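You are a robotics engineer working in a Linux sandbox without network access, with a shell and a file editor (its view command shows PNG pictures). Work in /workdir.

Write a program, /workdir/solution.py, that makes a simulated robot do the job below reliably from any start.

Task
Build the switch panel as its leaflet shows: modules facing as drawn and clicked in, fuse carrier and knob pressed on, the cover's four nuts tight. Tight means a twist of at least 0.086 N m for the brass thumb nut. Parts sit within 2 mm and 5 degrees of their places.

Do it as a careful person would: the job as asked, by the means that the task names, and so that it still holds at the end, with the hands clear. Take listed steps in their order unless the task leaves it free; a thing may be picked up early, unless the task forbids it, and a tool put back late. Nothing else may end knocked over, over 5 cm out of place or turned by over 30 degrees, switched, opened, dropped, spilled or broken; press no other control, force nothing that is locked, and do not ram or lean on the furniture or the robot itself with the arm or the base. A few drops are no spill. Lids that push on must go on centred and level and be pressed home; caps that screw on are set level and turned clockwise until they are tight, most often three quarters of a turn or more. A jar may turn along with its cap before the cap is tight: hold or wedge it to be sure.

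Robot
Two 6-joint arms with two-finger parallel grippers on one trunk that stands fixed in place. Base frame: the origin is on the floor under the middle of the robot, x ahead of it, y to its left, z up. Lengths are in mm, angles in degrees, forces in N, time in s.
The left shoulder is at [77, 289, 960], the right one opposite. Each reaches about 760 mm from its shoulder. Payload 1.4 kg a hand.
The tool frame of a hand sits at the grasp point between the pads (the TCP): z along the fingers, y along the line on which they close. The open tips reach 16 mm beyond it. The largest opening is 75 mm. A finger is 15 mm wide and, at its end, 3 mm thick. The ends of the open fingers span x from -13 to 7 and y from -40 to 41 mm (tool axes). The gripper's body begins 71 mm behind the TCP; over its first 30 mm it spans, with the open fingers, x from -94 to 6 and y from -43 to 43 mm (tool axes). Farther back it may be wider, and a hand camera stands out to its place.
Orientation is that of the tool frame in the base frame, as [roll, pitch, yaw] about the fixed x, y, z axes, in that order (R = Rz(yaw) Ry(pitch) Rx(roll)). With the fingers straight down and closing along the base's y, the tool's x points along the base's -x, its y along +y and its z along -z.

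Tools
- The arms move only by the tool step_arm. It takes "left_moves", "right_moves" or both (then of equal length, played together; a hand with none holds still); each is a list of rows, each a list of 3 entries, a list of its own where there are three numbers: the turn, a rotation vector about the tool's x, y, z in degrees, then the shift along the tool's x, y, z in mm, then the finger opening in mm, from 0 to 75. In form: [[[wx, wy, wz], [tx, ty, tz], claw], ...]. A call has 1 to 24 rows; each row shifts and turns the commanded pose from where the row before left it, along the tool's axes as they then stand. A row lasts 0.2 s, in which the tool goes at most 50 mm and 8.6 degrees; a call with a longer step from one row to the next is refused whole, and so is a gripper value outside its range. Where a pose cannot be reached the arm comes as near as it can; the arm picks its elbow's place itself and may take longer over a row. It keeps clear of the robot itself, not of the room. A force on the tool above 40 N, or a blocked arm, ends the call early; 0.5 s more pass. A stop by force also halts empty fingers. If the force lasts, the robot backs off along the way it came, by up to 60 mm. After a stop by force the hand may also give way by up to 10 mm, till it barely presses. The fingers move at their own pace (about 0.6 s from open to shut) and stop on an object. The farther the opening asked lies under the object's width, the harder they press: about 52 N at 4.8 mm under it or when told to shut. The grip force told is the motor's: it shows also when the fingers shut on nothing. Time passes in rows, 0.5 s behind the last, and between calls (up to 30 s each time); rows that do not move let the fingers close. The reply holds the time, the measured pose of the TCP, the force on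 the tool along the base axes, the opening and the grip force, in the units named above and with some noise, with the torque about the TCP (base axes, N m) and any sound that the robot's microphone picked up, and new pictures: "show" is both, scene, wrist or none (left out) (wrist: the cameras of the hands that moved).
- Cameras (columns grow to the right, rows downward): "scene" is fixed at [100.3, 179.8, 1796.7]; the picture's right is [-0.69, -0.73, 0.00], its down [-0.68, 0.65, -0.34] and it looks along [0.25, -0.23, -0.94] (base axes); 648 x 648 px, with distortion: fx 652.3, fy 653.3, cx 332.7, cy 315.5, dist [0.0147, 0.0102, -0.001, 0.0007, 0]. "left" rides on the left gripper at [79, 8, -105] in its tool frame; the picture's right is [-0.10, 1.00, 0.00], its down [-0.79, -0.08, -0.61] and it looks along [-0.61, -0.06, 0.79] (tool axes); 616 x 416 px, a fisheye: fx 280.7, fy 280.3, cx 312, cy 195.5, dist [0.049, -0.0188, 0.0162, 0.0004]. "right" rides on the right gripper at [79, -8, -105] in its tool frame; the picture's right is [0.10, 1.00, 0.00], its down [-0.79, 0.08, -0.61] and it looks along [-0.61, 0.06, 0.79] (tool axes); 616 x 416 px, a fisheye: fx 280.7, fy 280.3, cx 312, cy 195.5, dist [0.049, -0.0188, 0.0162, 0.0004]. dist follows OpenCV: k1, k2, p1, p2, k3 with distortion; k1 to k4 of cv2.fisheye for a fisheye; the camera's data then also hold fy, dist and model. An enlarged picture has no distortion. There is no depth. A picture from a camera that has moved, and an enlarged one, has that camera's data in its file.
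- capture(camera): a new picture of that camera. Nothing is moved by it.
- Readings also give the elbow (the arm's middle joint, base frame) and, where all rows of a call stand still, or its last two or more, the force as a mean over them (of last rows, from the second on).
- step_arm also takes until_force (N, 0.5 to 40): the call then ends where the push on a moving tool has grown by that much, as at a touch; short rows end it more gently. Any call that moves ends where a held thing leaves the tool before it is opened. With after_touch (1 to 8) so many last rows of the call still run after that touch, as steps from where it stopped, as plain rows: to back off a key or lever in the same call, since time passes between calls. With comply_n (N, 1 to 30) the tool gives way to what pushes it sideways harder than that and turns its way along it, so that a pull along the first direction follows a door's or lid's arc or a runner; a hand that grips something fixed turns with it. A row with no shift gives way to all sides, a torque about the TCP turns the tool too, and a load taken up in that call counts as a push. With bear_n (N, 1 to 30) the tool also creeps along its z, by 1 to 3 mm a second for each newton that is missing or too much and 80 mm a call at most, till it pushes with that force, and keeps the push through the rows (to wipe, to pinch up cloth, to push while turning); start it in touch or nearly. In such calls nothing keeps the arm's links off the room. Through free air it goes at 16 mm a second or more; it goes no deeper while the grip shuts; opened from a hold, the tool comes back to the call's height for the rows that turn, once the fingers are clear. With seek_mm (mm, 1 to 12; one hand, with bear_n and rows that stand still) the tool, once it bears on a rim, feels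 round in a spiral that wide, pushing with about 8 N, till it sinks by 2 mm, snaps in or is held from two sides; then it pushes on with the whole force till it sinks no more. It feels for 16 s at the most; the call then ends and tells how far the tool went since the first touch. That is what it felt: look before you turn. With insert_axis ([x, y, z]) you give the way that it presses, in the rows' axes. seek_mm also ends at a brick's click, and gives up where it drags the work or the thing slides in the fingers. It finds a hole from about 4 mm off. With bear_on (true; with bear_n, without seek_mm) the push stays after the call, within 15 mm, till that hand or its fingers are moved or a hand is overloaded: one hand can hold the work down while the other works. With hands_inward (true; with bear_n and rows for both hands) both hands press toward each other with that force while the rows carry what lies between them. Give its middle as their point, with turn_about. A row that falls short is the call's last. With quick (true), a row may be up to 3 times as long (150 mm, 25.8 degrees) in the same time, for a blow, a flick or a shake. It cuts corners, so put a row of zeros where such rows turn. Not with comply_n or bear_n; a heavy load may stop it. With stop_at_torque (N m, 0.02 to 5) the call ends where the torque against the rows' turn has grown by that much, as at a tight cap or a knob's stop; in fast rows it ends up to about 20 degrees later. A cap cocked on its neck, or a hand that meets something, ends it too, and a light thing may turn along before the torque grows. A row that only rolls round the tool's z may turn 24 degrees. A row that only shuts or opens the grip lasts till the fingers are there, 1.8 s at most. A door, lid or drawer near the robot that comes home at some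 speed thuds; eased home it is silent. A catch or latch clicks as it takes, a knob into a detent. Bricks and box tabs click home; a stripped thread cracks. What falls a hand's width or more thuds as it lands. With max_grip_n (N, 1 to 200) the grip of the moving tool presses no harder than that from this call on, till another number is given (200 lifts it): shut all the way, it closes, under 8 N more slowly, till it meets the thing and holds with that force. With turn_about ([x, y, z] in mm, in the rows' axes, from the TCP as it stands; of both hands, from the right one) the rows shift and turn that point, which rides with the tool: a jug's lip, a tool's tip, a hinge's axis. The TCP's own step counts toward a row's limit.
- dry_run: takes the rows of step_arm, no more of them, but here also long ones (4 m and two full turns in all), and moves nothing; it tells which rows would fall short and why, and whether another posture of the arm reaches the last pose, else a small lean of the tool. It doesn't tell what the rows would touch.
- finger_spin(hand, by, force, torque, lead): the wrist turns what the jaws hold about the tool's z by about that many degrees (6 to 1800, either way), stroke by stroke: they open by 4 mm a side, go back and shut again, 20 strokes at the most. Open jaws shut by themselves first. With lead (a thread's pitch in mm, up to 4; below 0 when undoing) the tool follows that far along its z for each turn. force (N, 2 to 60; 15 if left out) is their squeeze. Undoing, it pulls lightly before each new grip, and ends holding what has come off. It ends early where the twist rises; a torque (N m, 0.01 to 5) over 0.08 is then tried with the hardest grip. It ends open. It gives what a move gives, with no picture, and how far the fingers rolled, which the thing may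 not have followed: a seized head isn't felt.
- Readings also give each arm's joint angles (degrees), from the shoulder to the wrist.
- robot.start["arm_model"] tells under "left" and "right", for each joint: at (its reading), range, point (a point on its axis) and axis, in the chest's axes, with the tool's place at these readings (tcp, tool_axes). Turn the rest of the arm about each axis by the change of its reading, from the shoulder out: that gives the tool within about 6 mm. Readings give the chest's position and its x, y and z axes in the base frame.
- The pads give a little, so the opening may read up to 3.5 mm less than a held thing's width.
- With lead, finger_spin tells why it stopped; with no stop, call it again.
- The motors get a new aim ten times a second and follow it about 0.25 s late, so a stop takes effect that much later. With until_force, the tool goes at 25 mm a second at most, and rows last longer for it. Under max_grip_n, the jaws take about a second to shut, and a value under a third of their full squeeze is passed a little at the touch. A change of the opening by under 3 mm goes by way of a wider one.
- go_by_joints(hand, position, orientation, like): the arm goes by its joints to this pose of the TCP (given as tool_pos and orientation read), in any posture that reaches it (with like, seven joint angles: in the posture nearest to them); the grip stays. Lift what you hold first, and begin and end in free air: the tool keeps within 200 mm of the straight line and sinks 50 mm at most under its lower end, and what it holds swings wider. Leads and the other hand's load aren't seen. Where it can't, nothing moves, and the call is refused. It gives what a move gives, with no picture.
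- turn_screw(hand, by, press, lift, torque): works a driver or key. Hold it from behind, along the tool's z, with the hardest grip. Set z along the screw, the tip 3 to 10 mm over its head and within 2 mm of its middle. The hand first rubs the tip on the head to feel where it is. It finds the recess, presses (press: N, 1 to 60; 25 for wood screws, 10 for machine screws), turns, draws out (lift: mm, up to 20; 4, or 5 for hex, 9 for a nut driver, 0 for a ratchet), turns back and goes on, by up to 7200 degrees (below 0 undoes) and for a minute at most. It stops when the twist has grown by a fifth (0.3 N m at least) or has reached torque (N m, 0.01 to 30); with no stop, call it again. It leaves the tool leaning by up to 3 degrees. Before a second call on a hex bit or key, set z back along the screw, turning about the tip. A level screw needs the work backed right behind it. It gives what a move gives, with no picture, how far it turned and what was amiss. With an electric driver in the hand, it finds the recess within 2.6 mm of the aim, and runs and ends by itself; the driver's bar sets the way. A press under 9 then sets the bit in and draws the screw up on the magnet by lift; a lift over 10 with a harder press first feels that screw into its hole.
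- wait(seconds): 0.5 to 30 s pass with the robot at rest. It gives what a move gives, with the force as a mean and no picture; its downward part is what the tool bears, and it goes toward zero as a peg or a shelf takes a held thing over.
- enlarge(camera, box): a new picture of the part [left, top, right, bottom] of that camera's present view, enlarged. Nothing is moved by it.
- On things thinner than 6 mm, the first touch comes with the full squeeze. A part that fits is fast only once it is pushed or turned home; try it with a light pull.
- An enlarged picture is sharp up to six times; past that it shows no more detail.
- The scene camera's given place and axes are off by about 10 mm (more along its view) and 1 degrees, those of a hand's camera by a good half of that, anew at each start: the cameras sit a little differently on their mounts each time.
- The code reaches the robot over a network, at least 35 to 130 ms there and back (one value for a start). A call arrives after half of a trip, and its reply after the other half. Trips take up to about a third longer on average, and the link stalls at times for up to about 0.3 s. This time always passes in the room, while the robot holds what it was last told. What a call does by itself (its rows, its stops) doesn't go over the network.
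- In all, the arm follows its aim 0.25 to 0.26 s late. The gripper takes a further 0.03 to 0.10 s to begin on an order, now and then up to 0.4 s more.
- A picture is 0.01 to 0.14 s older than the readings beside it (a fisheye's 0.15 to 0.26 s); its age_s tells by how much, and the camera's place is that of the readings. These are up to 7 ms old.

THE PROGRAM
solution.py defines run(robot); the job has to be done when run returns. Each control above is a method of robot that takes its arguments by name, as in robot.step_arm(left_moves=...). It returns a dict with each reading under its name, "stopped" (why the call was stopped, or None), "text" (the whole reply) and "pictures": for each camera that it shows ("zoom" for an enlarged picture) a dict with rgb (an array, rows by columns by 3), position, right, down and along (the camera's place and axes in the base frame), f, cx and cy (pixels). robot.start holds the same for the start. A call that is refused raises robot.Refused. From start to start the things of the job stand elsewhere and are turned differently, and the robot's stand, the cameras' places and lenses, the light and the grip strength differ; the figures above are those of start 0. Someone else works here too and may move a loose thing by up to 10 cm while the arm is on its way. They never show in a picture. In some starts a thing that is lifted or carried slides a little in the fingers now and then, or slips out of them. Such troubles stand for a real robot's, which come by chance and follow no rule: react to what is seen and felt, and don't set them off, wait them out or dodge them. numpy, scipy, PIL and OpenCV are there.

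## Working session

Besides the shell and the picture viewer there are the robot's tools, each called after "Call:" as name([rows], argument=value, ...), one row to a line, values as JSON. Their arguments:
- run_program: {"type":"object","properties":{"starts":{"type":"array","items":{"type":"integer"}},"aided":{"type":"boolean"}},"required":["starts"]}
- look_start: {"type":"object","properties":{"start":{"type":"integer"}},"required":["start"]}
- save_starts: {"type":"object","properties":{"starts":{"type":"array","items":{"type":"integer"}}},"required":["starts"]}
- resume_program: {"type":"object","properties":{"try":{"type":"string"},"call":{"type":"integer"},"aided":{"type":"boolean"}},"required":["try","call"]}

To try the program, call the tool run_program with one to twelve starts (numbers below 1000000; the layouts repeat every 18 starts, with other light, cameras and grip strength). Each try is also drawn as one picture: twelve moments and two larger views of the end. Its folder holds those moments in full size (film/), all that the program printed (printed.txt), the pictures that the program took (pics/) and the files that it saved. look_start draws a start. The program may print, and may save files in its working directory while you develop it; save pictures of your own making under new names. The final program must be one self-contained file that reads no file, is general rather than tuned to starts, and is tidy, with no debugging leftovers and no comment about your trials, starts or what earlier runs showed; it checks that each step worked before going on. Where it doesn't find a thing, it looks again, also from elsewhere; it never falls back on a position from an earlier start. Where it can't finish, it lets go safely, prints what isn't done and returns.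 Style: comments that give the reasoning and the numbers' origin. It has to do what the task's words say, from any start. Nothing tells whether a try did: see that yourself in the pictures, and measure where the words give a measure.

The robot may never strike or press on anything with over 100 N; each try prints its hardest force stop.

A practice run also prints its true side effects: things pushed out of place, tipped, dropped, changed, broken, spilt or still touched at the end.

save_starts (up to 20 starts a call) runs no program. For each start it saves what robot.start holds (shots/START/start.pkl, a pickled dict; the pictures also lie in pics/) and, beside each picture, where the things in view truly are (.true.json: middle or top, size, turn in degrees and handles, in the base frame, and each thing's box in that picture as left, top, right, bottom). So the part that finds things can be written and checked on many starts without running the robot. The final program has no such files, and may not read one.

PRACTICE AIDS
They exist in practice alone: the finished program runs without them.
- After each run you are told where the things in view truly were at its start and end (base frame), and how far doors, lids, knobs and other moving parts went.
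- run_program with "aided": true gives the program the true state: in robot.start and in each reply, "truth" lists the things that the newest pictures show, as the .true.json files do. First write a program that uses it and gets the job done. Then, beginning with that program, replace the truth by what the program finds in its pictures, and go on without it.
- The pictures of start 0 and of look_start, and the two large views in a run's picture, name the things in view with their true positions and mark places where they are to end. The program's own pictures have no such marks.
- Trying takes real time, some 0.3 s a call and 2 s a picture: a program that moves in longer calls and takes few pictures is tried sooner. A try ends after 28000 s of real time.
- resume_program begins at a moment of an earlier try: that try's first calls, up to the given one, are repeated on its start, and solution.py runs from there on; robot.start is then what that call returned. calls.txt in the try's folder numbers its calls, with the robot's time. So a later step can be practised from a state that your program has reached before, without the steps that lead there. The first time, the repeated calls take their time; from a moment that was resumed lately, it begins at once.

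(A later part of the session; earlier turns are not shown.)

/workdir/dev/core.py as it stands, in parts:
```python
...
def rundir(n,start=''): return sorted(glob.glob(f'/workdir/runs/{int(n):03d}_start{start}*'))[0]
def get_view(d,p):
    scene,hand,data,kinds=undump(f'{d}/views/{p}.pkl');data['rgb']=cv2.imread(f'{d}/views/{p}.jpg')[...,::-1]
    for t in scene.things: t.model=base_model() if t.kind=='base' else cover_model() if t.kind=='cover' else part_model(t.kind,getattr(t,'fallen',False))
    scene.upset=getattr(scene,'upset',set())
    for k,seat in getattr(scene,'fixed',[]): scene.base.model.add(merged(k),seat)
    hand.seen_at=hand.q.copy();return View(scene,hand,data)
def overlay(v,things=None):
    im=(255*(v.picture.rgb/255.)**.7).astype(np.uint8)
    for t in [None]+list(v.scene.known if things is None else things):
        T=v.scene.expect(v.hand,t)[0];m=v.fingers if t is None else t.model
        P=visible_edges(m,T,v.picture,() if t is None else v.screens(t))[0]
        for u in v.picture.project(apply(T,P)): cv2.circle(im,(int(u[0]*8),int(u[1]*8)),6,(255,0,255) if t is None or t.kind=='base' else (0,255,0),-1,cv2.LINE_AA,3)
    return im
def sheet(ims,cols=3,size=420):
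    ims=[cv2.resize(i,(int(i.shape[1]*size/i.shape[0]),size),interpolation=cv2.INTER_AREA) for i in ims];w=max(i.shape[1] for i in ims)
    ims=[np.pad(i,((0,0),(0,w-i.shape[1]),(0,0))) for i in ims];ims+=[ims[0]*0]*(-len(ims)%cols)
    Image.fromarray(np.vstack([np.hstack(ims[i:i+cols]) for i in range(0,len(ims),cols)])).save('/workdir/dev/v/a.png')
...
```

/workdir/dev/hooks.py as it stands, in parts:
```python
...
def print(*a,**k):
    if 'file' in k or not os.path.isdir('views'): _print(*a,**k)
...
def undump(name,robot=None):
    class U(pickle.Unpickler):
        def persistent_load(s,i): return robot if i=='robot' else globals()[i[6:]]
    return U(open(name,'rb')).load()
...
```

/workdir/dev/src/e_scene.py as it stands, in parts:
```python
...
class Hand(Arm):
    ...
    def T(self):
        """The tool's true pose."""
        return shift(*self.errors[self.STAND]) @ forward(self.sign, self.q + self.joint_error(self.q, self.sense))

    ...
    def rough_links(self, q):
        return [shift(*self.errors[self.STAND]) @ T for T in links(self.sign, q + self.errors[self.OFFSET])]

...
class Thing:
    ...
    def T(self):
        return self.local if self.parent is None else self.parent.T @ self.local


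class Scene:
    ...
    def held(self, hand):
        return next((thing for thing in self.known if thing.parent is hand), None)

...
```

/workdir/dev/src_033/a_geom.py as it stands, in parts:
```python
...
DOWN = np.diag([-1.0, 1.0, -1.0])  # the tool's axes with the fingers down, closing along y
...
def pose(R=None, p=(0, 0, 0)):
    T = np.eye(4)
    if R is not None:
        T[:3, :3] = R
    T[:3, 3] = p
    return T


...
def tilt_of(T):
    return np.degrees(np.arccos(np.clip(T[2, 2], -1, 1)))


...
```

```bash
cd /workdir/dev; cat src/j_job.py; cat hooks.py tests/common.py tests/full.py; cat build.py
```

```text
# ----------------------------------------------------------------------------------------------
# The job
# ----------------------------------------------------------------------------------------------

# A nut that is set on its stud stands 5 mm over the cover, and comes down 0.8 mm with each turn (M5).
THREAD, LEAD = 5.0, 0.8
# Under this grip a nut follows the fingers while it runs free, and slips at about 0.2 N m.
SPIN_GRIP = 30
# The task asks for 0.086 N m. The joints' friction shows in the reading with up to 0.1 N m.
TIGHT = 0.3

STEPS = ([(kind, shift(x, y, DECK - BODY)) for kind, x, y in LEAFLET] + [("cover", shift(z=DECK))]
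         + [("nut", shift(x, y, DECK + COVER_THICKNESS)) for x, y in STUDS]
         + [("knob", shift(3 * PITCH, ROW, DECK + 10)), ("carrier", shift(-3.5 * PITCH, ROW, DECK + 0.5))])


class Job(Handler):
    def survey(self):
        if not self.base.known:
            self.calibrate()
        with contextlib.suppress(Trouble):  # what is still missing is looked for again when its turn comes
            self.search(self.scene.things)

    def at_hand(self, kind):
        """The things of this kind to choose from; one that has gone astray is found and dealt with first."""
        things = [thing for thing in self.scene.things if thing.kind == kind]
        lost = [thing for thing in things if thing.lost and not thing.known]
        if lost or not any(thing.known for thing in things):
            self.search(lost or things[:1])
        known = [thing for thing in things if thing.known]
        return [thing for thing in known if thing.fallen or thing.T[2, 3] > TABLE + 5][:1] or known

    def fetch(self, kind, seat):
        """Get a thing of this kind into a hand that can bring it to the seat; gives hand and seat."""
        for _ in range(8):
            things = self.at_hand(kind)
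            if things[0].fallen and kind != "cover":
                move, direct = self.planner.plan_righting(things[0]), False
            else:
                move, direct = self.planner.plan(things, self.base.T @ seat, FITTINGS[kind].release)
            log("PLAN", kind, move.hand.side, round(move.cost, 1), "lean", round(tilt_of(move.thing.T @ move.reach @ pose(DOWN))), round(tilt_of(move.target @ move.grasp @ pose(DOWN))), "odd" + str(twist(move.reach @ inv(move.grasp))[3:].round()) if not np.allclose(move.reach, move.grasp) else "", f"tilt {tilt_of(move.thing.T):.0f}>{tilt_of(move.target):.0f}" * int(move.thing.fallen), move.thing.T[:2, 3].round(), "" if direct else move.target[:2, 3].round())  #DEV
            seat_turned, self.busy = inv(self.base.T) @ move.target, move.thing
            self.pick(move)
            if direct:
                return move.hand, seat_turned
            self.set_down(move.hand, move.target)
        raise Trouble(f"no hand can bring the {kind} to its place")

    def fit(self, kind, seat):
        """Put a thing of this kind in its seat and make it fast there; goes on from an earlier attempt."""
        thing = next((thing for thing in self.scene.known if thing.kind == kind and thing.parent is self.base), None)
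        if thing is None:
            hand, seat = self.fetch(kind, seat)
            thing = self.scene.held(hand)
            self.set_in(hand, seat)
            if kind == "nut":  # a first turn lets the thread take, so that the nut stays when it is let go
                self.stroke(hand, self.base.T @ seat @ shift(z=THREAD - 1), inv(self.base.T @ seat @ shift(z=THREAD)) @ hand.T, 0, 30)
            self.let_go(hand, self.base, (0.5, 5, 2, 1))
        elif kind != "nut":
            hand, grasp, _ = self.planner.at_seat(thing)
            self.travel(hand, standoff(self.base.T @ thing.seat @ grasp))
            self.bearings(self.look(hand))
        if kind == "nut":
            self.screw_down(thing)
        else:
            self.press(hand, thing)
        if thing is self.cover:  # it has a millimetre of play on the studs
            thing.seat = flat(*thing.local[:2, 3], DECK, yaw_of(thing.local))
            thing.model.edges["rim_step"][:] = ANY  # its edges now show against all sorts of things
        self.scene.fix(thing, thing.seat)
        self.base.looks = "filled base" if self.cover in self.scene.things else "panel"

    def stroke(self, hand, T, grasp, start, end, pace=1.0, **options):
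        """Turn the tool clockwise about a nut at pose T, from one angle to another."""
        angles = np.linspace(start, end, 2 + int(abs(end - start) / (7.5 * pace)))
        hand.follow([hand.reading(T @ flat(0, 0, 0, -angle) @ grasp) for angle in angles], pace, **options)

    def screw_down(self, nut):
        """Turn a nut stroke by stroke till it is down and tight, with a look before each new grip."""
        def place():
            return self.base.T @ nut.seat @ shift(z=max(0.0, THREAD - LEAD * nut.turned / 360))

        def angle_now():
            return stroke / 2 - wrap(yaw_of(inv(place()) @ hand.T @ inv(grasp)) + stroke / 2)

        hand, grasp, stroke = self.planner.at_seat(nut)
        log("SCREW", hand.side, "lean", round(tilt_of(grasp @ pose(DOWN))), stroke)  #DEV
        width = GRIPS["nut"][1]
        self.scene.put(nut, place(), self.base, (0.15, 0.7, 0.1, 0.1))
        self.reach(hand, [self.base, nut], grasp, opening_for(width))
        while nut.turned < 1.6 * 360 * THREAD / LEAD:
            hand.follow([hand.reading(place() @ grasp)])
            self.shut(hand, nut, width, SPIN_GRIP)
            first, tight = angle_now(), False
            if nut.turned + stroke < 0.85 * 360 * THREAD / LEAD:
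                self.stroke(hand, place(), grasp, 0, stroke)
            else:
                tight = self.tighten(hand, place(), grasp, stroke)
            last, moment = angle_now(), hand.moment
            nut.turned += last - first
            hand.set_claw(opening_for(width))
            if tight:
                return hand.slide((0, 0, 24))
            self.stroke(hand, place(), grasp, last, 0, 2.0)
            hand.fall_in_step()
            self.scene.put(nut, place(), self.base, (0.15, 0.7, 0.1, 0.1))
            self.scene.loosen(self.base, (0.5, 0, 0, 0.2))
            self.sight(hand, [self.base, nut], corners_of(nut))
            log("stroke", round(nut.turned), round(last - first), "m", moment, "h", (inv(nut.seat) @ nut.local)[:3, 3], "miss", apply(inv(place() @ grasp), hand.T[:3, 3]), *truth_off(self, nut, nut.seat))  #DEV
        raise Trouble("the nut does not get tight")

    def tighten(self, hand, T, grasp, stroke):
        """A stroke in short steps, feeling the twist after each; tells whether the nut got tight."""
        angle, step, grip = 0, 12, SPIN_GRIP
        while angle < stroke:
            self.stroke(hand, T, grasp, angle, min(stroke, angle + step), max_grip_n=grip)
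            angle += step
            log("  twist", angle, hand.moment, hand.width)  #DEV
            if hand.moment[2] > TIGHT and grip == FULL_GRIP:
                return True
            if hand.moment[2] > TIGHT / 2.3:
                step, grip = 3, FULL_GRIP
        return False

    def put_back(self, hand):
        """Stand the held thing where it came from, or at the free spot that suits the grasp best."""
        thing = self.scene.held(hand)
        spots = [] if thing is self.cover else self.planner.free_spots(thing)
        places = np.array([thing.origin] + [flat(*spot, yaw) for spot in spots for yaw in range(0, 360, 30)])
        tools = places @ inv(thing.local)
        cost = self.planner.costs(hand, [tools, standoff(tools)], hand.width + LOOSE, self.planner.obstacles(hand))
        self.set_down(hand, places[cost.argmin()])

    def recover(self):
        """After some trouble: hands free and clear, and a fresh look at the thing in question."""
        for hand in self.scene.hands:
            if hand in self.parked:
                continue
            self.planner.mishaps.append(hand.T)
            hand.forget_lag()
            thing = self.scene.held(hand)
            if thing is not None and hand.width < 0.6 * min(size for size in GRIPS[thing.kind][1:] if size):
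                self.scene.lose(thing)
            elif thing is not None and thing.kind == "nut" and thing.seat is not None:
                self.scene.put(thing, thing.T, self.base, (0.5, 2, 1, 1))
            if not hand.in_step:
                hand.fall_in_step()
            if self.scene.held(hand) is None and hand.claw == 0:
                hand.set_claw(hand.width + 1 + LOOSE)
            with contextlib.suppress(Trouble):
                hand.slide((0, 0, 35))
            if self.scene.held(hand) is not None:
                self.put_back(hand)
        if self.busy is not None and self.busy.known:
            self.check_on(self.busy)

    def check_on(self, thing):
        """Look at a thing from above; it has to be sought anew if it is not where it was, or not in its seat."""
        hand = self.nearer(thing.T[:3, 3])[0]
        hand.set_claw(75)
        view = self.look_at(hand, thing.T[:3, 3])
        if view is not None:
            self.bearings(view)
        if thing.parent is None:
            there = view is not None and view.track(thing, 0.7)
        else:
            there = view is None or thing.turned > 360  # the thread holds a nut that is a turn down
            with contextlib.suppress(Trouble):
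                off = np.eye(4) if there else self.seated(hand, thing)
                there = np.linalg.norm(apply(off, UP * 10)[:2]) < 4 and tilt_of(off) < 20
        if not there:
            self.scene.lose(thing)

    def attempt(self, step, *arguments):
        """Do a step, putting things right and trying again if it goes wrong; tells whether it is done."""
        self.planner.mishaps, self.busy = [], None
        for attempt in range(8):
            try:
                if attempt:
                    self.recover()
                step(*arguments)
                return True
            except (Trouble, self.robot.Refused) as trouble:
                print(f"Trouble: {trouble}")
                log("TROUBLE", trouble, [frame.name for frame in traceback.extract_tb(trouble.__traceback__)][1:])  #DEV
                checkpoint(self)  #DEV
                if isinstance(trouble, NotFound):
                    break
        return False

    def finish(self):
        """Put down what is held and take the hands away."""
        for _ in range(3):
            with contextlib.suppress(Trouble, self.robot.Refused):
                if any(self.scene.held(hand) for hand in self.scene.hands):
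                    self.recover()
                for hand in self.scene.hands:
                    self.park(hand)
                return


def run(robot):
    job, left = Job(robot), list(STEPS)
    if job.attempt(job.survey):
        while left and job.attempt(job.fit, *left[0]):
            left.pop(0)
    job.finish()
    print("Not fitted: " + ", ".join(kind for kind, _ in left) if left else "The panel is built.")
import pickle,time as _time,os,traceback
np.set_printoptions(precision=2,suppress=True,linewidth=170)
_T0=_time.time();_print=print
def print(*a,**k):
    if 'file' in k or not os.path.isdir('views'): _print(*a,**k)
class Wrap:
    calls=0;pics=0;sim=0;spent={}
    def __init__(s,robot): s.r=robot;s.start=robot.start;s.Refused=robot.Refused
    def __getattr__(s,name):
        def f(**k):
            t=_time.time()
            try: out=getattr(s.r,name)(**k)
            except s.Refused as e: Wrap.calls+=1;log('REFUSED',name,e);raise
            e=Wrap.spent.setdefault(name,[0,0]);e[0]+=1;e[1]=round(e[1]+_time.time()-t,1)
            if e[0]==1 and name in('capture','enlarge'): log(name,list(out))
            Wrap.calls+=1;Wrap.sim=out.get('time',Wrap.sim);Wrap.pics+=len(out.get('pictures') or {})
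            if out.get('pictures'): Wrap.truth=out.get('truth')
            if out.get('stopped'): log('STOPPED',name,out['stopped'])
            if 'short' in out['text'] or 'reach' in out['text']: log('TEXT',out['text'][:260].replace('\n',' | '))
            for w in ('click','thud','crack','sound'):
                if w in out['text'].lower(): log('HEARD',[l for l in out['text'].split('\n') if w in l.lower()][0][:200]);break
            return out
        return f
def log(*a):
    with open('log.txt','a') as f: print(f'[{_time.time()-_T0:4.0f} c{Wrap.calls} p{Wrap.pics}]',*a,file=f)
def track_log(view,thing,fit,before,found):
    with open('track.txt','a') as f: print(f'p{Wrap.pics}',view.hand.side,'wide' if view.picture.dist is not None else 'zoom',thing.kind if thing else 'fingers',int(found),round(fit.share,2),fit.count,'chi',round(getattr(fit,'chi',-1),1),twist(inv(before)@fit.T),file=f)
class _P(pickle.Pickler):
    def persistent_id(s,o):
        if isinstance(o,Wrap): return 'robot'
        if isinstance(o,type) and globals().get(o.__name__) is o: return 'class:'+o.__name__
def dump(obj,name):
    with open(name,'wb') as f: _P(f).dump(obj)
def undump(name,robot=None):
    class U(pickle.Unpickler):
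        def persistent_load(s,i): return robot if i=='robot' else globals()[i[6:]]
    return U(open(name,'rb')).load()
def merged(k):
    if k!='cover': return part_model(k)
    m=cover_model();m.edges['rim_step'][:]=0;return m
def checkpoint(job):
    if os.path.isdir('views'): dump(job,f'job_{Wrap.calls}.pkl')
_init=View.__init__
def _view_init(s,scene,hand,data):
    _init(s,scene,hand,data)
    if os.path.isdir('views'):
        keep=[(h.lens,h.reply) for h in scene.hands]
        for h in scene.hands: h.lens=h.reply=None
        models=[t.model for t in scene.things]
        for t in scene.things: t.model=None
        dump((scene,hand,{k:v for k,v in data.items() if k!='rgb'},[t.kind for t in scene.things]),f'views/{Wrap.pics}.pkl')
        cv2.imwrite(f'views/{Wrap.pics}.jpg',np.asarray(data['rgb'])[...,2::-1],[1,97])
        for h,(a,b) in zip(scene.hands,keep): h.lens,h.reply=a,b
        for t,m in zip(scene.things,models): t.model=m
View.__init__=_view_init
import subprocess,re
NAMES={'panelba':'base','coverpl':'cover','fuseba':'fuse base','lampmo':'lamp','rockesw':'rocker','dimmemo':'dimmer','usbmo':'usb','sockemo':'socket','fuseca':'carrier','dimmekn':'knob','thumbnu':'nut'}
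def start_no(): return int(re.search(r'start(\d+)',os.getcwd()).group(1))
def preload(job):
    line=subprocess.run(['python3','dev/tab.py'],cwd='/workdir',capture_output=True,text=True).stdout.strip().split('\n')[start_no()%18]
    sc=job.scene;off=0
    for item in line.split(' ',1)[1].split('; '):
        name,v=item.split();x,y,yaw=map(float,v.split(','))
        if name=='panelba': off=(sc.base.T@shift(-7))[:2,3]-[x,y];log('gauge',off);continue
        t=next(t for t in sc.things if t.kind==NAMES[name] and not t.known)
        sc.put(t,flat(x+off[0],y+off[1],TABLE+(12 if t.kind=='cover' else 0),yaw),None,(4,.1,.1,2))
def truth_rel(job,word,near):
    """true pose of the named thing relative to the true base, and the base"""
    tr=Wrap.truth or [];tr=tr['things'] if isinstance(tr,dict) else tr
    b=[t for t in tr if 'panel base' in t['name']];c=[t for t in tr if word in t['name'] and not (word=='dimmer' and 'knob' in t['name'])]
    if not b or not c: return 'no truth',[t['name'] for t in tr]
    B=flat(*b[0]['centre'][:2],740,b[0]['yaw'])@shift(7)
    t=min(c,key=lambda t:np.linalg.norm(np.array(t['centre'])-near))
    return apply(inv(B),t['centre']),'yaw',wrap(t['yaw']-b[0]['yaw']),'tilt',t['tilt'],'foot',t['foot_top_z'][0]-740,'base',b[0]['centre'][:2],b[0]['yaw']
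def resume(robot,name):
    os.mkdir('views');job=undump(name,Wrap(robot));job.planner.mishaps=[];job.room.right_end=-530;job.busy=getattr(job,'busy',None)
    for t in job.scene.things:
        for k,v in dict(origin=None,seat=None,turned=0.,looks=t.kind,lost=False,fallen=False).items(): setattr(t,k,getattr(t,k,v))
    for h in job.scene.hands: h.practised,h.tries,h.lag=h.q,0,{1: FRICTION.copy(), -1: -FRICTION}
    job.base.model=base_model();job.cover.model=cover_model()
    job.scene.upset=getattr(job.scene,'upset',set());job.scene.fixed=getattr(job.scene,'fixed',[])
    for t in job.scene.things:
        if t.kind not in DRAWINGS: t.model=part_model(t.kind,t.fallen)
    for k,seat in job.scene.fixed: job.base.model.add(merged(k),seat)
    return job
def say(r):
    log('SAY',' | '.join(l for l in r['text'].split('\n') if not re.match(r'(left|right)_(ori|elbow|joint|tool)|chest|time',l))[-600:])
def truth_off(job,thing,seat):
    t=truth_rel(job,{'fuse base':'fuse base','carrier':'carrier'}.get(thing.kind,thing.kind),thing.T[:3,3])
    if len(t)<5: return ()
    return 'T',(t[0]-seat[:3,3])[:2].round(1),'yaw',round(wrap(t[2]-yaw_of(seat))),'tilt',t[4],'foot',t[6]
def go_on(job,count=99):
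    for _ in range(count):
        if not job.left_steps: break
        step=job.left_steps[0];ok=job.attempt(job.fit,*step);log('STEP',step[0],ok,round(Wrap.sim))
        if not ok: break
        job.left_steps.pop(0);checkpoint(job)
    job.finish();log('END',len(job.left_steps),'left',round(Wrap.sim))
def run(robot):
    os.mkdir('views');job=Job(Wrap(robot));job.left_steps=list(STEPS)
    try:
        ok=job.attempt(job.survey);log('SURVEY',ok,round(Wrap.sim),'missing',[t.kind for t in job.scene.things if not t.known],job.room.corner);checkpoint(job)
        if ok: go_on(job)
    except Exception: log('CRASH',traceback.format_exc()[-900:]);checkpoint(job)
import glob,sys,os
# python3 build.py [test-name] : concatenates src/*.py (+ dev hooks and a test's run) into solution.py ; "final" = no hooks
parts=[open(f).read() for f in sorted(glob.glob('/workdir/dev/src/*.py'))]
src='\n\n'.join(p.rstrip('\n')+'\n' for p in parts)
name=sys.argv[1] if len(sys.argv)>1 else 'final'
if name=='final': src=''.join(l for l in src.splitlines(True) if '#DEV' not in l)
if name!='final':
    src+='\n\n'+open('/workdir/dev/hooks.py').read()
    if name!='dev': src+='\n\n'+open('/workdir/dev/tests/common.py').read()+'\n\n'+open(f'/workdir/dev/tests/{name}.py').read()
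compile(src,'solution.py','exec')
open('/workdir/solution.py','w').write(src);print(name,len(src.split('\n')),'lines')
```

```bash
cd /workdir/dev; for s in 43 44 47 48 49 53; do echo == $s; grep -h -A3 -E "OUT OF STEP|TEXT|STOPPED" ../runs/034_start$s/log.txt | grep -v -E "^(left|right)_(orient|wrist|moment|grip|grasp)" | cut -c1-260 | head -14; done
```

```text
== 43
[ 685 c249 p68] OUT OF STEP [ 1.4  -1.61  0.03  0.59 -6.77  0.08] time: 383.8
left_tool_pos: [246.1, 300.6, 965.8]
== 44
[ 926 c388 p112] STOPPED step_arm stopped in row 11 (left hand): the held thing left the tool; the commanded pose is now the measured one
[ 926 c388 p112] TROUBLE the left arm was stopped: stopped in row 11 (left hand): the held thing left the tool; the commanded pose is now the measured one ['step', 'let_fall', 'follow', 'play']
[ 946 c397 p114] ident [490. 230. 755.] [('nut', 0.45, 72), ('nut', 0.34, 1)]
[ 946 c397 p114]   EXAM False ['nut'] [490. 230. 755.] ['brass thumb nu [501. 226. 749.] tilt 90 yaw 117.0 foot -4']
--
[2390 c721 p232] OUT OF STEP [-0.49 -1.4   2.17 -5.31  0.16 -0.09] time: 1032.2
left_tool_pos: [497.9, 45.4, 877.0]
--
[3976 c1173 p341] STOPPED step_arm stopped in row 6 (left hand): the arm was blocked (hand on something outside); the commanded pose is now the measured one
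[3982 c1177 p342] offset [-0.08 -0.07  7.22 -4.13  2.55  0.25] short [ -4.69   0.66 -14.57] [-0.1 -0.1 -2.8] T [-0.6 -0.5] yaw 0 tilt 5 foot 33.0
[3991 c1181 p342] OUT OF STEP [ 0.24  0.65  0.3   3.06 -1.13  0.43] time: 1832.0
left_tool_pos: [558.9, 101.1, 831.0]
== 47
[ 958 c332 p89] OUT OF STEP [ 0.55 -2.24  3.95 -2.28  0.21  0.26] time: 532.5
left_tool_pos: [246.2, 302.2, 965.6]
== 48
[2110 c710 p221] OUT OF STEP [-0.49 -1.87  3.99 -1.2   0.24 -0.25] time: 1027.1
left_tool_pos: [249.4, 300.2, 966.1]
--
[3671 c1123 p347] STOPPED step_arm stopped in row 4 (right hand): the arm was blocked (hand on something outside); the commanded pose is now the measured one
[3677 c1127 p348] offset [ 0.04  0.85  0.36  0.12 -0.38 -0.02] short [-1.54 -2.8  -5.57] [-1.9 -1.8 -1. ] T [-0.3  0. ] yaw 0 tilt 0 foot 28.0
[3685 c1132 p349] align [0.94 0.47 1.37] [-0.12 -0.06  0.07] short [-0.68  2.13  0.3 ]
[3687 c1134 p349] STOPPED step_arm stopped in row 4 (right hand): the arm was blocked (hand on something outside); the commanded pose is now the measured one
[3693 c1138 p350] offset [ 0.08  0.46  0.16  0.08 -0.24 -0.02] short [ -2.84  -3.47 -10.39] [-0.9 -1.  -2.1] T [-0.3  0. ] yaw 0 tilt 0 foot 28.0
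[3693 c1138 p350] STEP fuse base True 1727
[3735 c1149 p352] align [0.81 1.02 2.73] [-0.17 -0.34  0.01] short [1.47 0.18 1.99]
--
[4615 c1344 p406] OUT OF STEP [-0.13 -1.49  3.39 -1.86 -0.06 -0.07] time: 2117.3
left_tool_pos: [246.0, 300.7, 967.2]
== 49
[8315 c1081 p367] OUT OF STEP [-0.15 -2.63 -0.94  3.66 -0.81 -0.09] time: 2597.2
left_tool_pos: [246.3, 302.1, 965.9]
== 53
[1326 c367 p97] OUT OF STEP [ 0.16 -2.97 -1.23  4.39  0.53  0.13] time: 640.8
left_tool_pos: [247.1, 302.7, 967.2]
--
[2679 c602 p155] OUT OF STEP [ 0.82 -2.88 -1.16  4.49  2.68  0.62] time: 1146.3
left_tool_pos: [246.5, 303.0, 967.4]
```

```bash
cd /workdir/dev; cat core.py sm; cat show.py | head -40; cat ex.py; cat t1.py
```

```text
import glob,pickle,sys,time,json
from PIL import Image
for _f in sorted(glob.glob('/workdir/dev/src/*.py'))+['/workdir/dev/hooks.py']: exec(compile(open(_f).read(),_f,'exec'))
def log(*a): print(*a)
def track_log(*a): pass
View.__init__=_init
def rundir(n,start=''): return sorted(glob.glob(f'/workdir/runs/{int(n):03d}_start{start}*'))[0]
def get_view(d,p):
    scene,hand,data,kinds=undump(f'{d}/views/{p}.pkl');data['rgb']=cv2.imread(f'{d}/views/{p}.jpg')[...,::-1]
    for t in scene.things: t.model=base_model() if t.kind=='base' else cover_model() if t.kind=='cover' else part_model(t.kind,getattr(t,'fallen',False))
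    scene.upset=getattr(scene,'upset',set())
    for k,seat in getattr(scene,'fixed',[]): scene.base.model.add(merged(k),seat)
    hand.seen_at=hand.q.copy();return View(scene,hand,data)
def overlay(v,things=None):
    im=(255*(v.picture.rgb/255.)**.7).astype(np.uint8)
    for t in [None]+list(v.scene.known if things is None else things):
        T=v.scene.expect(v.hand,t)[0];m=v.fingers if t is None else t.model
        P=visible_edges(m,T,v.picture,() if t is None else v.screens(t))[0]
        for u in v.picture.project(apply(T,P)): cv2.circle(im,(int(u[0]*8),int(u[1]*8)),6,(255,0,255) if t is None or t.kind=='base' else (0,255,0),-1,cv2.LINE_AA,3)
    return im
def sheet(ims,cols=3,size=420):
    ims=[cv2.resize(i,(int(i.shape[1]*size/i.shape[0]),size),interpolation=cv2.INTER_AREA) for i in ims];w=max(i.shape[1] for i in ims)
    ims=[np.pad(i,((0,0),(0,w-i.shape[1]),(0,0))) for i in ims];ims+=[ims[0]*0]*(-len(ims)%cols)
    Image.fromarray(np.vstack([np.hstack(ims[i:i+cols]) for i in range(0,len(ims),cols)])).save('/workdir/dev/v/a.png')
def draw_boxes(v,im,boxes,clip):
    for T,h in boxes:
        c=np.array(list(itertools.product((-1,1),repeat=3)))*h
        for a in c:
            for e in c:
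                if (a!=e).sum()==1:
                    P=apply(T,np.linspace(a,e,500));P=P[(P[:,2]>739)&(P[:,0]<clip)];X=apply(inv(v.camera),P);X=X[X[:,2]>0]
                    for u in v.picture.project(X):
                        if 0<=u[0]<im.shape[1] and 0<=u[1]<im.shape[0]: im[int(u[1]),int(u[0])]=(255,255,0)
    return im

def next_view(v,d,p):
    """the view p seen with the scene as it stands after v"""
    w=get_view(d,p);h=v.scene.hands[w.scene.hands.index(w.hand)];h.q,h.sense,h.width=w.hand.q,w.hand.sense,w.hand.width
    w.scene,w.hand=v.scene,h;v.scene.arrive(h);return w
def tr(v,t,least=.55):
    f=v.fit(t);b=v.scene.expect(v.hand,t)[0];sd=np.sqrt(np.diag(v.scene.doubt(v.scene.expect(v.hand,t)[1])));ok=f.share>least and v.scene.absorb(v.hand,t,f)
    print(t.kind,ok,round(f.share,2),f.count,'chi',round(getattr(f,'chi',-1),1),twist(inv(b)@f.T),'sd',sd);return f
#!/bin/bash
# sm RUN_START : summary
f=$(ls -d /workdir/runs/$(printf %03d $((10#${1%_*})))_start${1#*_}* | head -1)/log.txt
grep -E "${2:-SURVEY|STEP|TROUBLE|CRASH|END}" $f | sed -E 's/^\[ *([0-9]+) c([0-9]+) p([0-9]+)\]/\1 c\2 p\3/; s/<run_path>.//; s/  +/ /g; s/\[ /[/g' | cut -c1-${3:-170}
# python3 show.py RUN[_START] p1 p2 ... [raw] [cols=N] [size=N]
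from core import *
a=sys.argv[1:];d=rundir(*a[0].split('_'));o=dict(x.split('=') for x in a if '=' in x)
vs=[get_view(d,p) for p in a[1:] if p.isdigit()]
sheet([(255*(v.picture.rgb/255.)**.7).astype(np.uint8) if 'raw' in a else overlay(v) for v in vs],int(o.get('cols',3)),int(o.get('size',420)))
# list examine calls of a run: python3 ex.py RUN_START from to [table|top]
import sys,re,glob
n,s=sys.argv[1].split('_');L=open(glob.glob(f'/workdir/runs/{int(n):03d}_start{s}*')[0]+'/log.txt').read().split('\n')
W={'fuse base':'fuse base','lamp':'lamp','rocker':'rocker','dimmer':'dimmer module','usb':'usb','socket':'three-pin','carrier':'blue fuse','knob':'black dimmer','nut':'brass'}
k=0
for a,b in zip(L,L[1:]):
    if 'EXAM' in b:
        p=int(re.search(r' p(\d+)\]',b).group(1))
        if not int(sys.argv[2])<=p<=int(sys.argv[3]): continue
        kinds=eval(re.search(r"EXAM \w+ (\[.*?\])",b).group(1));tr=eval(b[b.rindex("] [")+2:]);tr=[t for t in tr if any(W[x][:8] in t for x in kinds)]
        if tr or 'EXAM True' in b:
            k+=1
            if k<=int((sys.argv[4:] or [5])[0]): print(s,p,re.sub(r"[ ]+|'",' ',a[a.index('ident')+6:]),'OK' if 'EXAM True' in b else '--',[re.sub(r' +',' ',t[t.index('['):]) for t in tr][:1])
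from core import *
def gshow(v,g):
    im=(255*(v.picture.rgb/255.)**.7).astype(np.uint8);m=part_model(g.kind,g.fallen)
    for u in v.picture.project(apply(g.fit.T,visible_edges(m,g.fit.T,v.picture)[0])): cv2.circle(im,(int(u[0]*8),int(u[1]*8)),10,(0,255,0),-1,cv2.LINE_AA,3)
    return im
if __name__=='__main__':
  ims=[]
  for st,L in ((36,[(123,558,-274),(128,558,-274),(135,564,-278),(147,560,-276),(154,562,-278),(156,564,-280)]),(39,[(187,656,-260),(192,734,-298),(199,738,-298),(201,734,-298),(204,736,-300),(214,738,-298)])):
    for p,x,y in L:
        v=get_view(rundir(33,st),p);t0=time.time();G=identify(v,np.array([x,y,TABLE+15.]),{'rocker':True})
        g=G[0];r=[o for o in G if g.rivals(o)]
        print(st,p,[(round(float(o.score),2),round(tilt_of(o.T))) for o in G[:4]],'rival',round(r[0].score,2),'share',round(g.fit.share,2),'low',round(apply(g.T,np.concatenate(part_model(g.kind,True).corners))[:,2].min()-740),g.T[:3,2],round(time.time()-t0,1))
        ims.append(gshow(v,g))
  sheet(ims,6,260)
```

```bash
cd /workdir/dev; for s in 43 44 47 48 49 53; do echo == $s; grep -B2 -A16 -E "OUT OF STEP" ../runs/034_start$s/log.txt | grep -E "^\[|joint" | grep -v -E "ident|EXAM" | cut -c1-230 | head -14; done
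```

```text
== 43
[ 663 c236 p65] shut 14.8 52.0 [4.18 0.62 4.79]
[ 667 c239 p66] held [ 0.22  0.74  5.97 -0.11  0.04  0.08]
[ 685 c249 p68] OUT OF STEP [ 1.4  -1.61  0.03  0.59 -6.77  0.08] time: 383.8
left_joint angles: [-0.6, -9.0, 0.0, 116.1, 72.9, 89.6, 0.1]
[ 685 c249 p68] TROUBLE the right arm fell short ['step', 'right', 'set_down', 'slide', 'follow']
[ 784 c268 p72] PLAN carrier right 40.4 w 16.0 lean 44 45 tilt 179>90 [ 608. -263.  760.] [ 395. -140.]
[ 800 c276 p74] align [-1.17  1.7  -2.25] [-0.48  1.01  0.96] short [-0.95  0.97 -1.28]
[ 802 c278 p74] shut 14.9 51.7 [0.5  0.15 1.35]
[ 807 c281 p75] held [-0.12  1.47  2.47 -1.89 -0.75 -1.45]
== 44
[2381 c719 p232] PLAN nut left 15.4 w 19.0 lean 5 50 tilt 51>0 [466.  56. 785.] [ 395. -185.]
[2390 c721 p232] OUT OF STEP [-0.49 -1.4   2.17 -5.31  0.16 -0.09] time: 1032.2
left_joint angles: [26.7, 63.6, 0.0, 30.7, 75.7, 84.1, 19.1]
[2390 c721 p232] TROUBLE the left arm fell short ['step', 'right', 'pick', 'reach', 'travel', 'go', 'follow']
[3976 c1173 p341] STOPPED step_arm stopped in row 6 (left hand): the arm was blocked (hand on something outside); the commanded pose is now the measured one
[3982 c1177 p342] offset [-0.08 -0.07  7.22 -4.13  2.55  0.25] short [ -4.69   0.66 -14.57] [-0.1 -0.1 -2.8] T [-0.6 -0.5] yaw 0 tilt 5 foot 33.0
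[3991 c1181 p342] OUT OF STEP [ 0.24  0.65  0.3   3.06 -1.13  0.43] time: 1832.0
left_joint angles: [24.3, 41.3, 0.0, 89.7, 9.8, 102.1, 15.4]
[3991 c1181 p342] TROUBLE the left arm fell short ['step', 'fit', 'press', 'align', 'lower', 'follow']
[4006 c1190 p344] offset [ 0.36  0.53  9.76  2.69  1.94 -0.56] short [ 0.22  1.62 -0.07] [-5.4  1.5 -0.7] T [-0.4  0.8] yaw -1 tilt 4 foot 35.0
[4016 c1196 p346] offset [-0.39  0.12 10.22  2.89  2.85 -0.68] short [ 2.4   2.36 -0.03] [-2.7  1.4  0.9] T [-0.4  0.8] yaw -1 tilt 4 foot 35.0
[4022 c1200 p347] align [ 0.46  2.31 -1.54] [ 0.01 -0.09  0.11] short [-1.51 -0.07 -2.17]
[4031 c1206 p348] offset [-0.45  0.04  2.97  0.01  1.69 -0.02] short [-1.37 -0.89 -4.43] [ 0.   0.4 -1.8] T [-0.4 -0.2] yaw 0 tilt 2 foot 29.0
[4036 c1209 p349] align [-0.79  0.29 -0.41] [-0.18  0.2   0.03] short [-1.79  0.1  -2.72]
== 47
[ 949 c328 p88] shut 44.0 55.0 [-1.07  0.38 -1.56]
[ 954 c331 p89] held [-0.68 -0.21  1.34 -0.41  0.95  0.66]
[ 958 c332 p89] OUT OF STEP [ 0.55 -2.24  3.95 -2.28  0.21  0.26] time: 532.5
left_joint angles: [-0.4, -9.0, 0.0, 116.2, 72.9, 90.4, 0.3]
[ 958 c332 p89] TROUBLE the right arm fell short ['step', 'fit', 'set_in', 'travel', 'go', 'follow']
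[ 981 c346 p92] TROUBLE the lamp is not where it should be ['recover', 'put_back', 'set_down', 'sight']
== 48
[2110 c710 p221] OUT OF STEP [-0.49 -1.87  3.99 -1.2   0.24 -0.25] time: 1027.1
left_joint angles: [-0.2, -8.5, 0.0, 115.6, 72.8, 89.9, 0.0]
[2110 c710 p221] TROUBLE the right arm fell short ['step', 'right', 'at_hand', 'search', 'look_at', 'travel', 'go', 'follow']
[4615 c1344 p406] OUT OF STEP [-0.13 -1.49  3.39 -1.86 -0.06 -0.07] time: 2117.3
left_joint angles: [-0.3, -9.1, 0.0, 115.9, 73.2, 89.8, -0.3]
[4615 c1344 p406] TROUBLE the right arm fell short ['step', 'fit', 'fetch', 'at_hand', 'search', 'look_at', 'travel', 'go', 'follow']
== 49
[8300 c1070 p364] shut 44.0 58.1 [ 0.2  -1.68  6.73]
[8304 c1073 p365] held [ 8.56  1.61 -0.35  3.26  0.08  0.64]
[8315 c1081 p367] OUT OF STEP [-0.15 -2.63 -0.94  3.66 -0.81 -0.09] time: 2597.2
left_joint angles: [-0.4, -9.0, 0.0, 116.1, 72.9, 90.3, 0.5]
[8315 c1081 p367] TROUBLE the right arm fell short ['step', 'fit', 'fetch', 'set_down', 'slide', 'follow']
== 53
[1304 c355 p94] shut 20.7 53.3 [ 0.11  0.25 -0.87]
[1310 c358 p95] held [-0.65 -0.59  0.25 -0.14  0.22 -0.31]
[1326 c367 p97] OUT OF STEP [ 0.16 -2.97 -1.23  4.39  0.53  0.13] time: 640.8
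left_joint angles: [-0.6, -9.3, 0.0, 115.9, 72.9, 90.3, 0.3]
[1326 c367 p97] TROUBLE the right arm fell short ['step', 'right', 'set_down', 'slide', 'follow']
[1483 c385 p101] PLAN carrier right 4.6 w 32.0 lean 4 0 tilt 93>90 [ 353. -350.  749.] [ 354. -306.]
[1507 c393 p103] align [-2.49  0.35 -0.11] [ 0.06  0.06 -0.45] short [-1.17  0.61 -1.12]
[1511 c396 p104] align [-0.72 -0.04 -0.82] [-0.13  0.12  0.29] short [-0.4  -0.09 -0.85]
[1513 c398 p104] shut 30.9 53.2 [0.5  0.42 1.18]
[2656 c588 p152] shut 30.9 52.8 [-0.54  0.66  0.33]
[2661 c591 p153] held [-0.94 -0.01 -1.25  2.53 -1.08 -3.56]
[2679 c602 p155] OUT OF STEP [ 0.82 -2.88 -1.16  4.49  2.68  0.62] time: 1146.3
left_joint angles: [-0.6, -9.3, 0.0, 115.9, 73.1, 90.5, 0.4]
[2679 c602 p155] TROUBLE the right arm fell short ['step', 'right', 'set_down', 'slide', 'follow']
```

```bash
cd /workdir/dev; cat > t6.py <<'E'
from core import *
class R: pass
for st,c in ((43,249),(44,721),(47,332),(48,710),(48,1344),(49,1081),(53,367),(53,602)):
    d=rundir(34,st);job=undump(f'{d}/job_{c}.pkl',R())
    h=job.left if st==44 else job.right
    L=h.rough_links(h.q);held=job.scene.held(h)
    print(st,c,'q',h.q.round(0),'tool',h.T[:3,3].round(),'lean',round(tilt_of(h.T@pose(DOWN))),'wrist',L[1][:3,3].round(),'elbow',L[0][:3,3].round(),'F',h.force,held and held.kind,job.room.corner)
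    print('   ',[l for l in h.reply['text'].split('\n') if not l.startswith(('left_','right_','chest','time'))])
E
python3 t6.py; sed -n 1,200p tests/drop.py | head -60
```

```text
43 249 q [  5.  43. 119.  16.  42.  96.] tool [ 393. -122.  788.] lean 49 wrist [ 395. -275.  936.] elbow [ 264. -286. 1151.] F [-6.7  2.9 15.6] carrier [355. 485.]
    ["right joints allow a turn about the tool's z of: [20.0, -220.0]", 'head pan, tilt: [-2.0, 47.2]']
44 721 q [27. 64. 31. 76. 84. 19.] tool [491.  56. 872.] lean 7 wrist [ 522.   74. 1110.] elbow [ 299.  184. 1072.] F [-6.9  2.7 -1.9] None [345. 490.]
    ["left joints allow a turn about the tool's z of: [140.0, -100.0]"]
47 332 q [ 43.  64.  32.  65.  71. -49.] tool [448.  89. 867.] lean 24 wrist [ 432.   47. 1109.] elbow [ 250. -125. 1078.] F [-4.7 -4.1 -0.8] lamp [245. 490.]
    ["right joints allow a turn about the tool's z of: [10.0, -60.0]", 'head pan, tilt: [1.1, 60.7]']
48 710 q [ -8.  52.  45.  65.  78. -30.] tool [ 563. -357.  907.] lean 19 wrist [ 526. -360. 1162.] elbow [ 280. -327. 1117.] F [-6.2  1.  -1.5] None [295. 490.]
    ["right joints allow a turn about the tool's z of: [150.0, -90.0]"]
48 1344 q [-4. 48. 53. 58. 89.  2.] tool [ 567. -330.  906.] lean 20 wrist [ 524. -326. 1157.] elbow [ 273. -311. 1139.] F [-5.7  0.2 -2. ] None [295. 490.]
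    ["right joints allow a turn about the tool's z of: [120.0, -120.0]", 'stops so far: 2']
49 1081 q [  8.  30. 115.  30.  81.  95.] tool [ 410. -186.  788.] lean 10 wrist [ 416. -257. 1020.] elbow [ 229. -278. 1188.] F [-0.8 -5.5 16.9] lamp [190. 490.]
    ["right joints allow a turn about the tool's z of: [20.0, -220.0]"]
53 367 q [-29.  30. 118.  37.  91.  -3.] tool [ 320. -441.  777.] lean 0 wrist [ 360. -464. 1016.] elbow [ 197. -376. 1188.] F [-3.4  1.  27.1] carrier [220. 540.]
    ["right joints allow a turn about the tool's z of: [120.0, -120.0]"]
53 602 q [-17.  28. 124.  38.  97. -83.] tool [ 321. -441.  777.] lean 7 wrist [ 367. -392. 1011.] elbow [ 203. -344. 1197.] F [-1.4  7.7 29.9] carrier [215. 540.]
    ["right joints allow a turn about the tool's z of: [210.0, -30.0]"]
def true_things():
    tr=Wrap.truth or [];return tr['things'] if isinstance(tr,dict) else tr
def brief(t): return f"{t['name'][:14]} {np.round(t['centre'])} tilt {t.get('tilt')} yaw {t.get('yaw')} foot {t['foot_top_z'][0]-740:.0f}"
_ex=Lookout.examine
def examine(self,hand,point,kinds):
    ok=_ex(self,hand,point,kinds)
    c=[t for t in true_things() if 'centre' in t and 'panel' not in t['name'] and 'cover' not in t['name'] and np.linalg.norm(np.array(t['centre'][:2])-point[:2])<45]
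    if self.scene.upset: log('  EXAM',ok,list(kinds),point.round(),[brief(t) for t in c][:3])
    return ok
Lookout.examine=examine
def let_fall(job,kind,seat,over_base,rng):
    things=job.at_hand(kind)
    move,direct=job.planner.plan(things,job.base.T@seat,FITTINGS[kind].release)
    job.busy=move.thing;job.pick(move);hand=move.hand
    end=shift(*rng.uniform(-25,25,2)*over_base,FITTINGS[kind].hover+20)@move.target@inv(move.thing.local)
    over_base=over_base and direct
    path=np.r_[[hand.q],job.planner.route(hand,hand.reading(end),hand.claw)]
    q=np.concatenate([np.linspace(a,b,2+int(np.abs(a-b).max()/3))[1:] for a,b in zip(path,path[1:])])
    n=len(q) if over_base else max(4,int(len(q)*rng.uniform(.15,.5 if kind!='cover' else .7)))
    for other in job.scene.hands:
        if other is not hand: job.park(other)
    job.parked.discard(hand);hand.follow(q[:n-3]);hand.claw=min(75,hand.width+14);hand.follow(q[n-3:n])
    log('DROP',kind,'base' if over_base else 'table',move.thing.T[:3,3].round())
    job.robot.wait(seconds=1.5);hand.set_claw(0)
def right(job,kind):
    for _ in range(5):
        t=job.at_hand(kind)[0]
        if not(t.fallen or t.T[2,3]>TABLE+5): return
        job.busy=t
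        if t.fallen:
            move=job.planner.plan_righting(t)
            log('PLAN',kind,move.hand.side,round(move.cost,1),'w',move.width,'lean',round(tilt_of(t.T@move.reach@pose(DOWN))),round(tilt_of(move.target@move.grasp@pose(DOWN))),f'tilt {tilt_of(t.T):.0f}>{tilt_of(move.target):.0f}',t.T[:3,3].round(),move.target[:2,3].round())
            job.pick(move);job.set_down(move.hand,move.target)
        else:
            move,_=job.planner.plan([t],flat(*job.planner.free_spots(t)[0],0),0);job.pick(move);job.set_down(move.hand,move.target)
    raise Trouble('not righted')
def run(robot):
    os.mkdir('views');job=Job(Wrap(robot));rng=np.random.default_rng(start_no());seats=dict(STEPS[::-1])
    try:
        ok=job.attempt(job.survey);log('SURVEY',ok,round(Wrap.sim),'missing',[t.kind for t in job.scene.things if not t.known],job.room.corner);checkpoint(job)
        order=[['nut','knob','fuse base','rocker','socket','carrier','nut'],['nut','carrier','lamp','dimmer','rocker','knob','usb']][start_no()%2]
        for kind in order+['cover']:
            state={}
            def step():
                if not state:
                    let_fall(job,kind,seats[kind],kind!='cover' and rng.random()<.35,rng);state[1]=1;raise Trouble('dropped')
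                if kind=='cover':
                    for turned in (0,60,-40):
                        v=job.look_at(job.left,job.cover.T[:2,3],turned=turned)
                        log('COVER',[brief(t) for t in true_things() if 'cover' in t['name'] or 'panel' in t['name']])
                elif kind in WIDTH: job.fit(kind,seats[kind])
                else: right(job,kind)
            ok=job.attempt(step);log('STEP',kind,ok,round(Wrap.sim));checkpoint(job)
            if not ok:
                job.finish();job.scene.things=[t for t in job.scene.things if t.known or not t.lost]
            if _time.time()-_T0>4500: break
        job.finish();log('END')
    except Exception: log('CRASH',traceback.format_exc()[-900:]);checkpoint(job)
```

```bash
cd /workdir/dev; cat > t7.py <<'E'
from core import *
ims=[]
for st,p in ((43,67),(49,366),(53,96),(53,154),(50,165),(47,92)):
    try: ims.append(overlay(get_view(rundir(34,st),p)))
    except Exception as e: print(st,e)
sheet(ims,2,400)
E
python3 t7.py && echo ok; ls ../runs/034_start47* | head -30
```

```text
ok
calls.txt
film
film.png
job_180.pkl
job_198.pkl
job_206.pkl
job_225.pkl
job_287.pkl
job_305.pkl
job_332.pkl
job_346.pkl
job_942.pkl
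log.txt
pics
printed.txt
solution.py
track.txt
views
```

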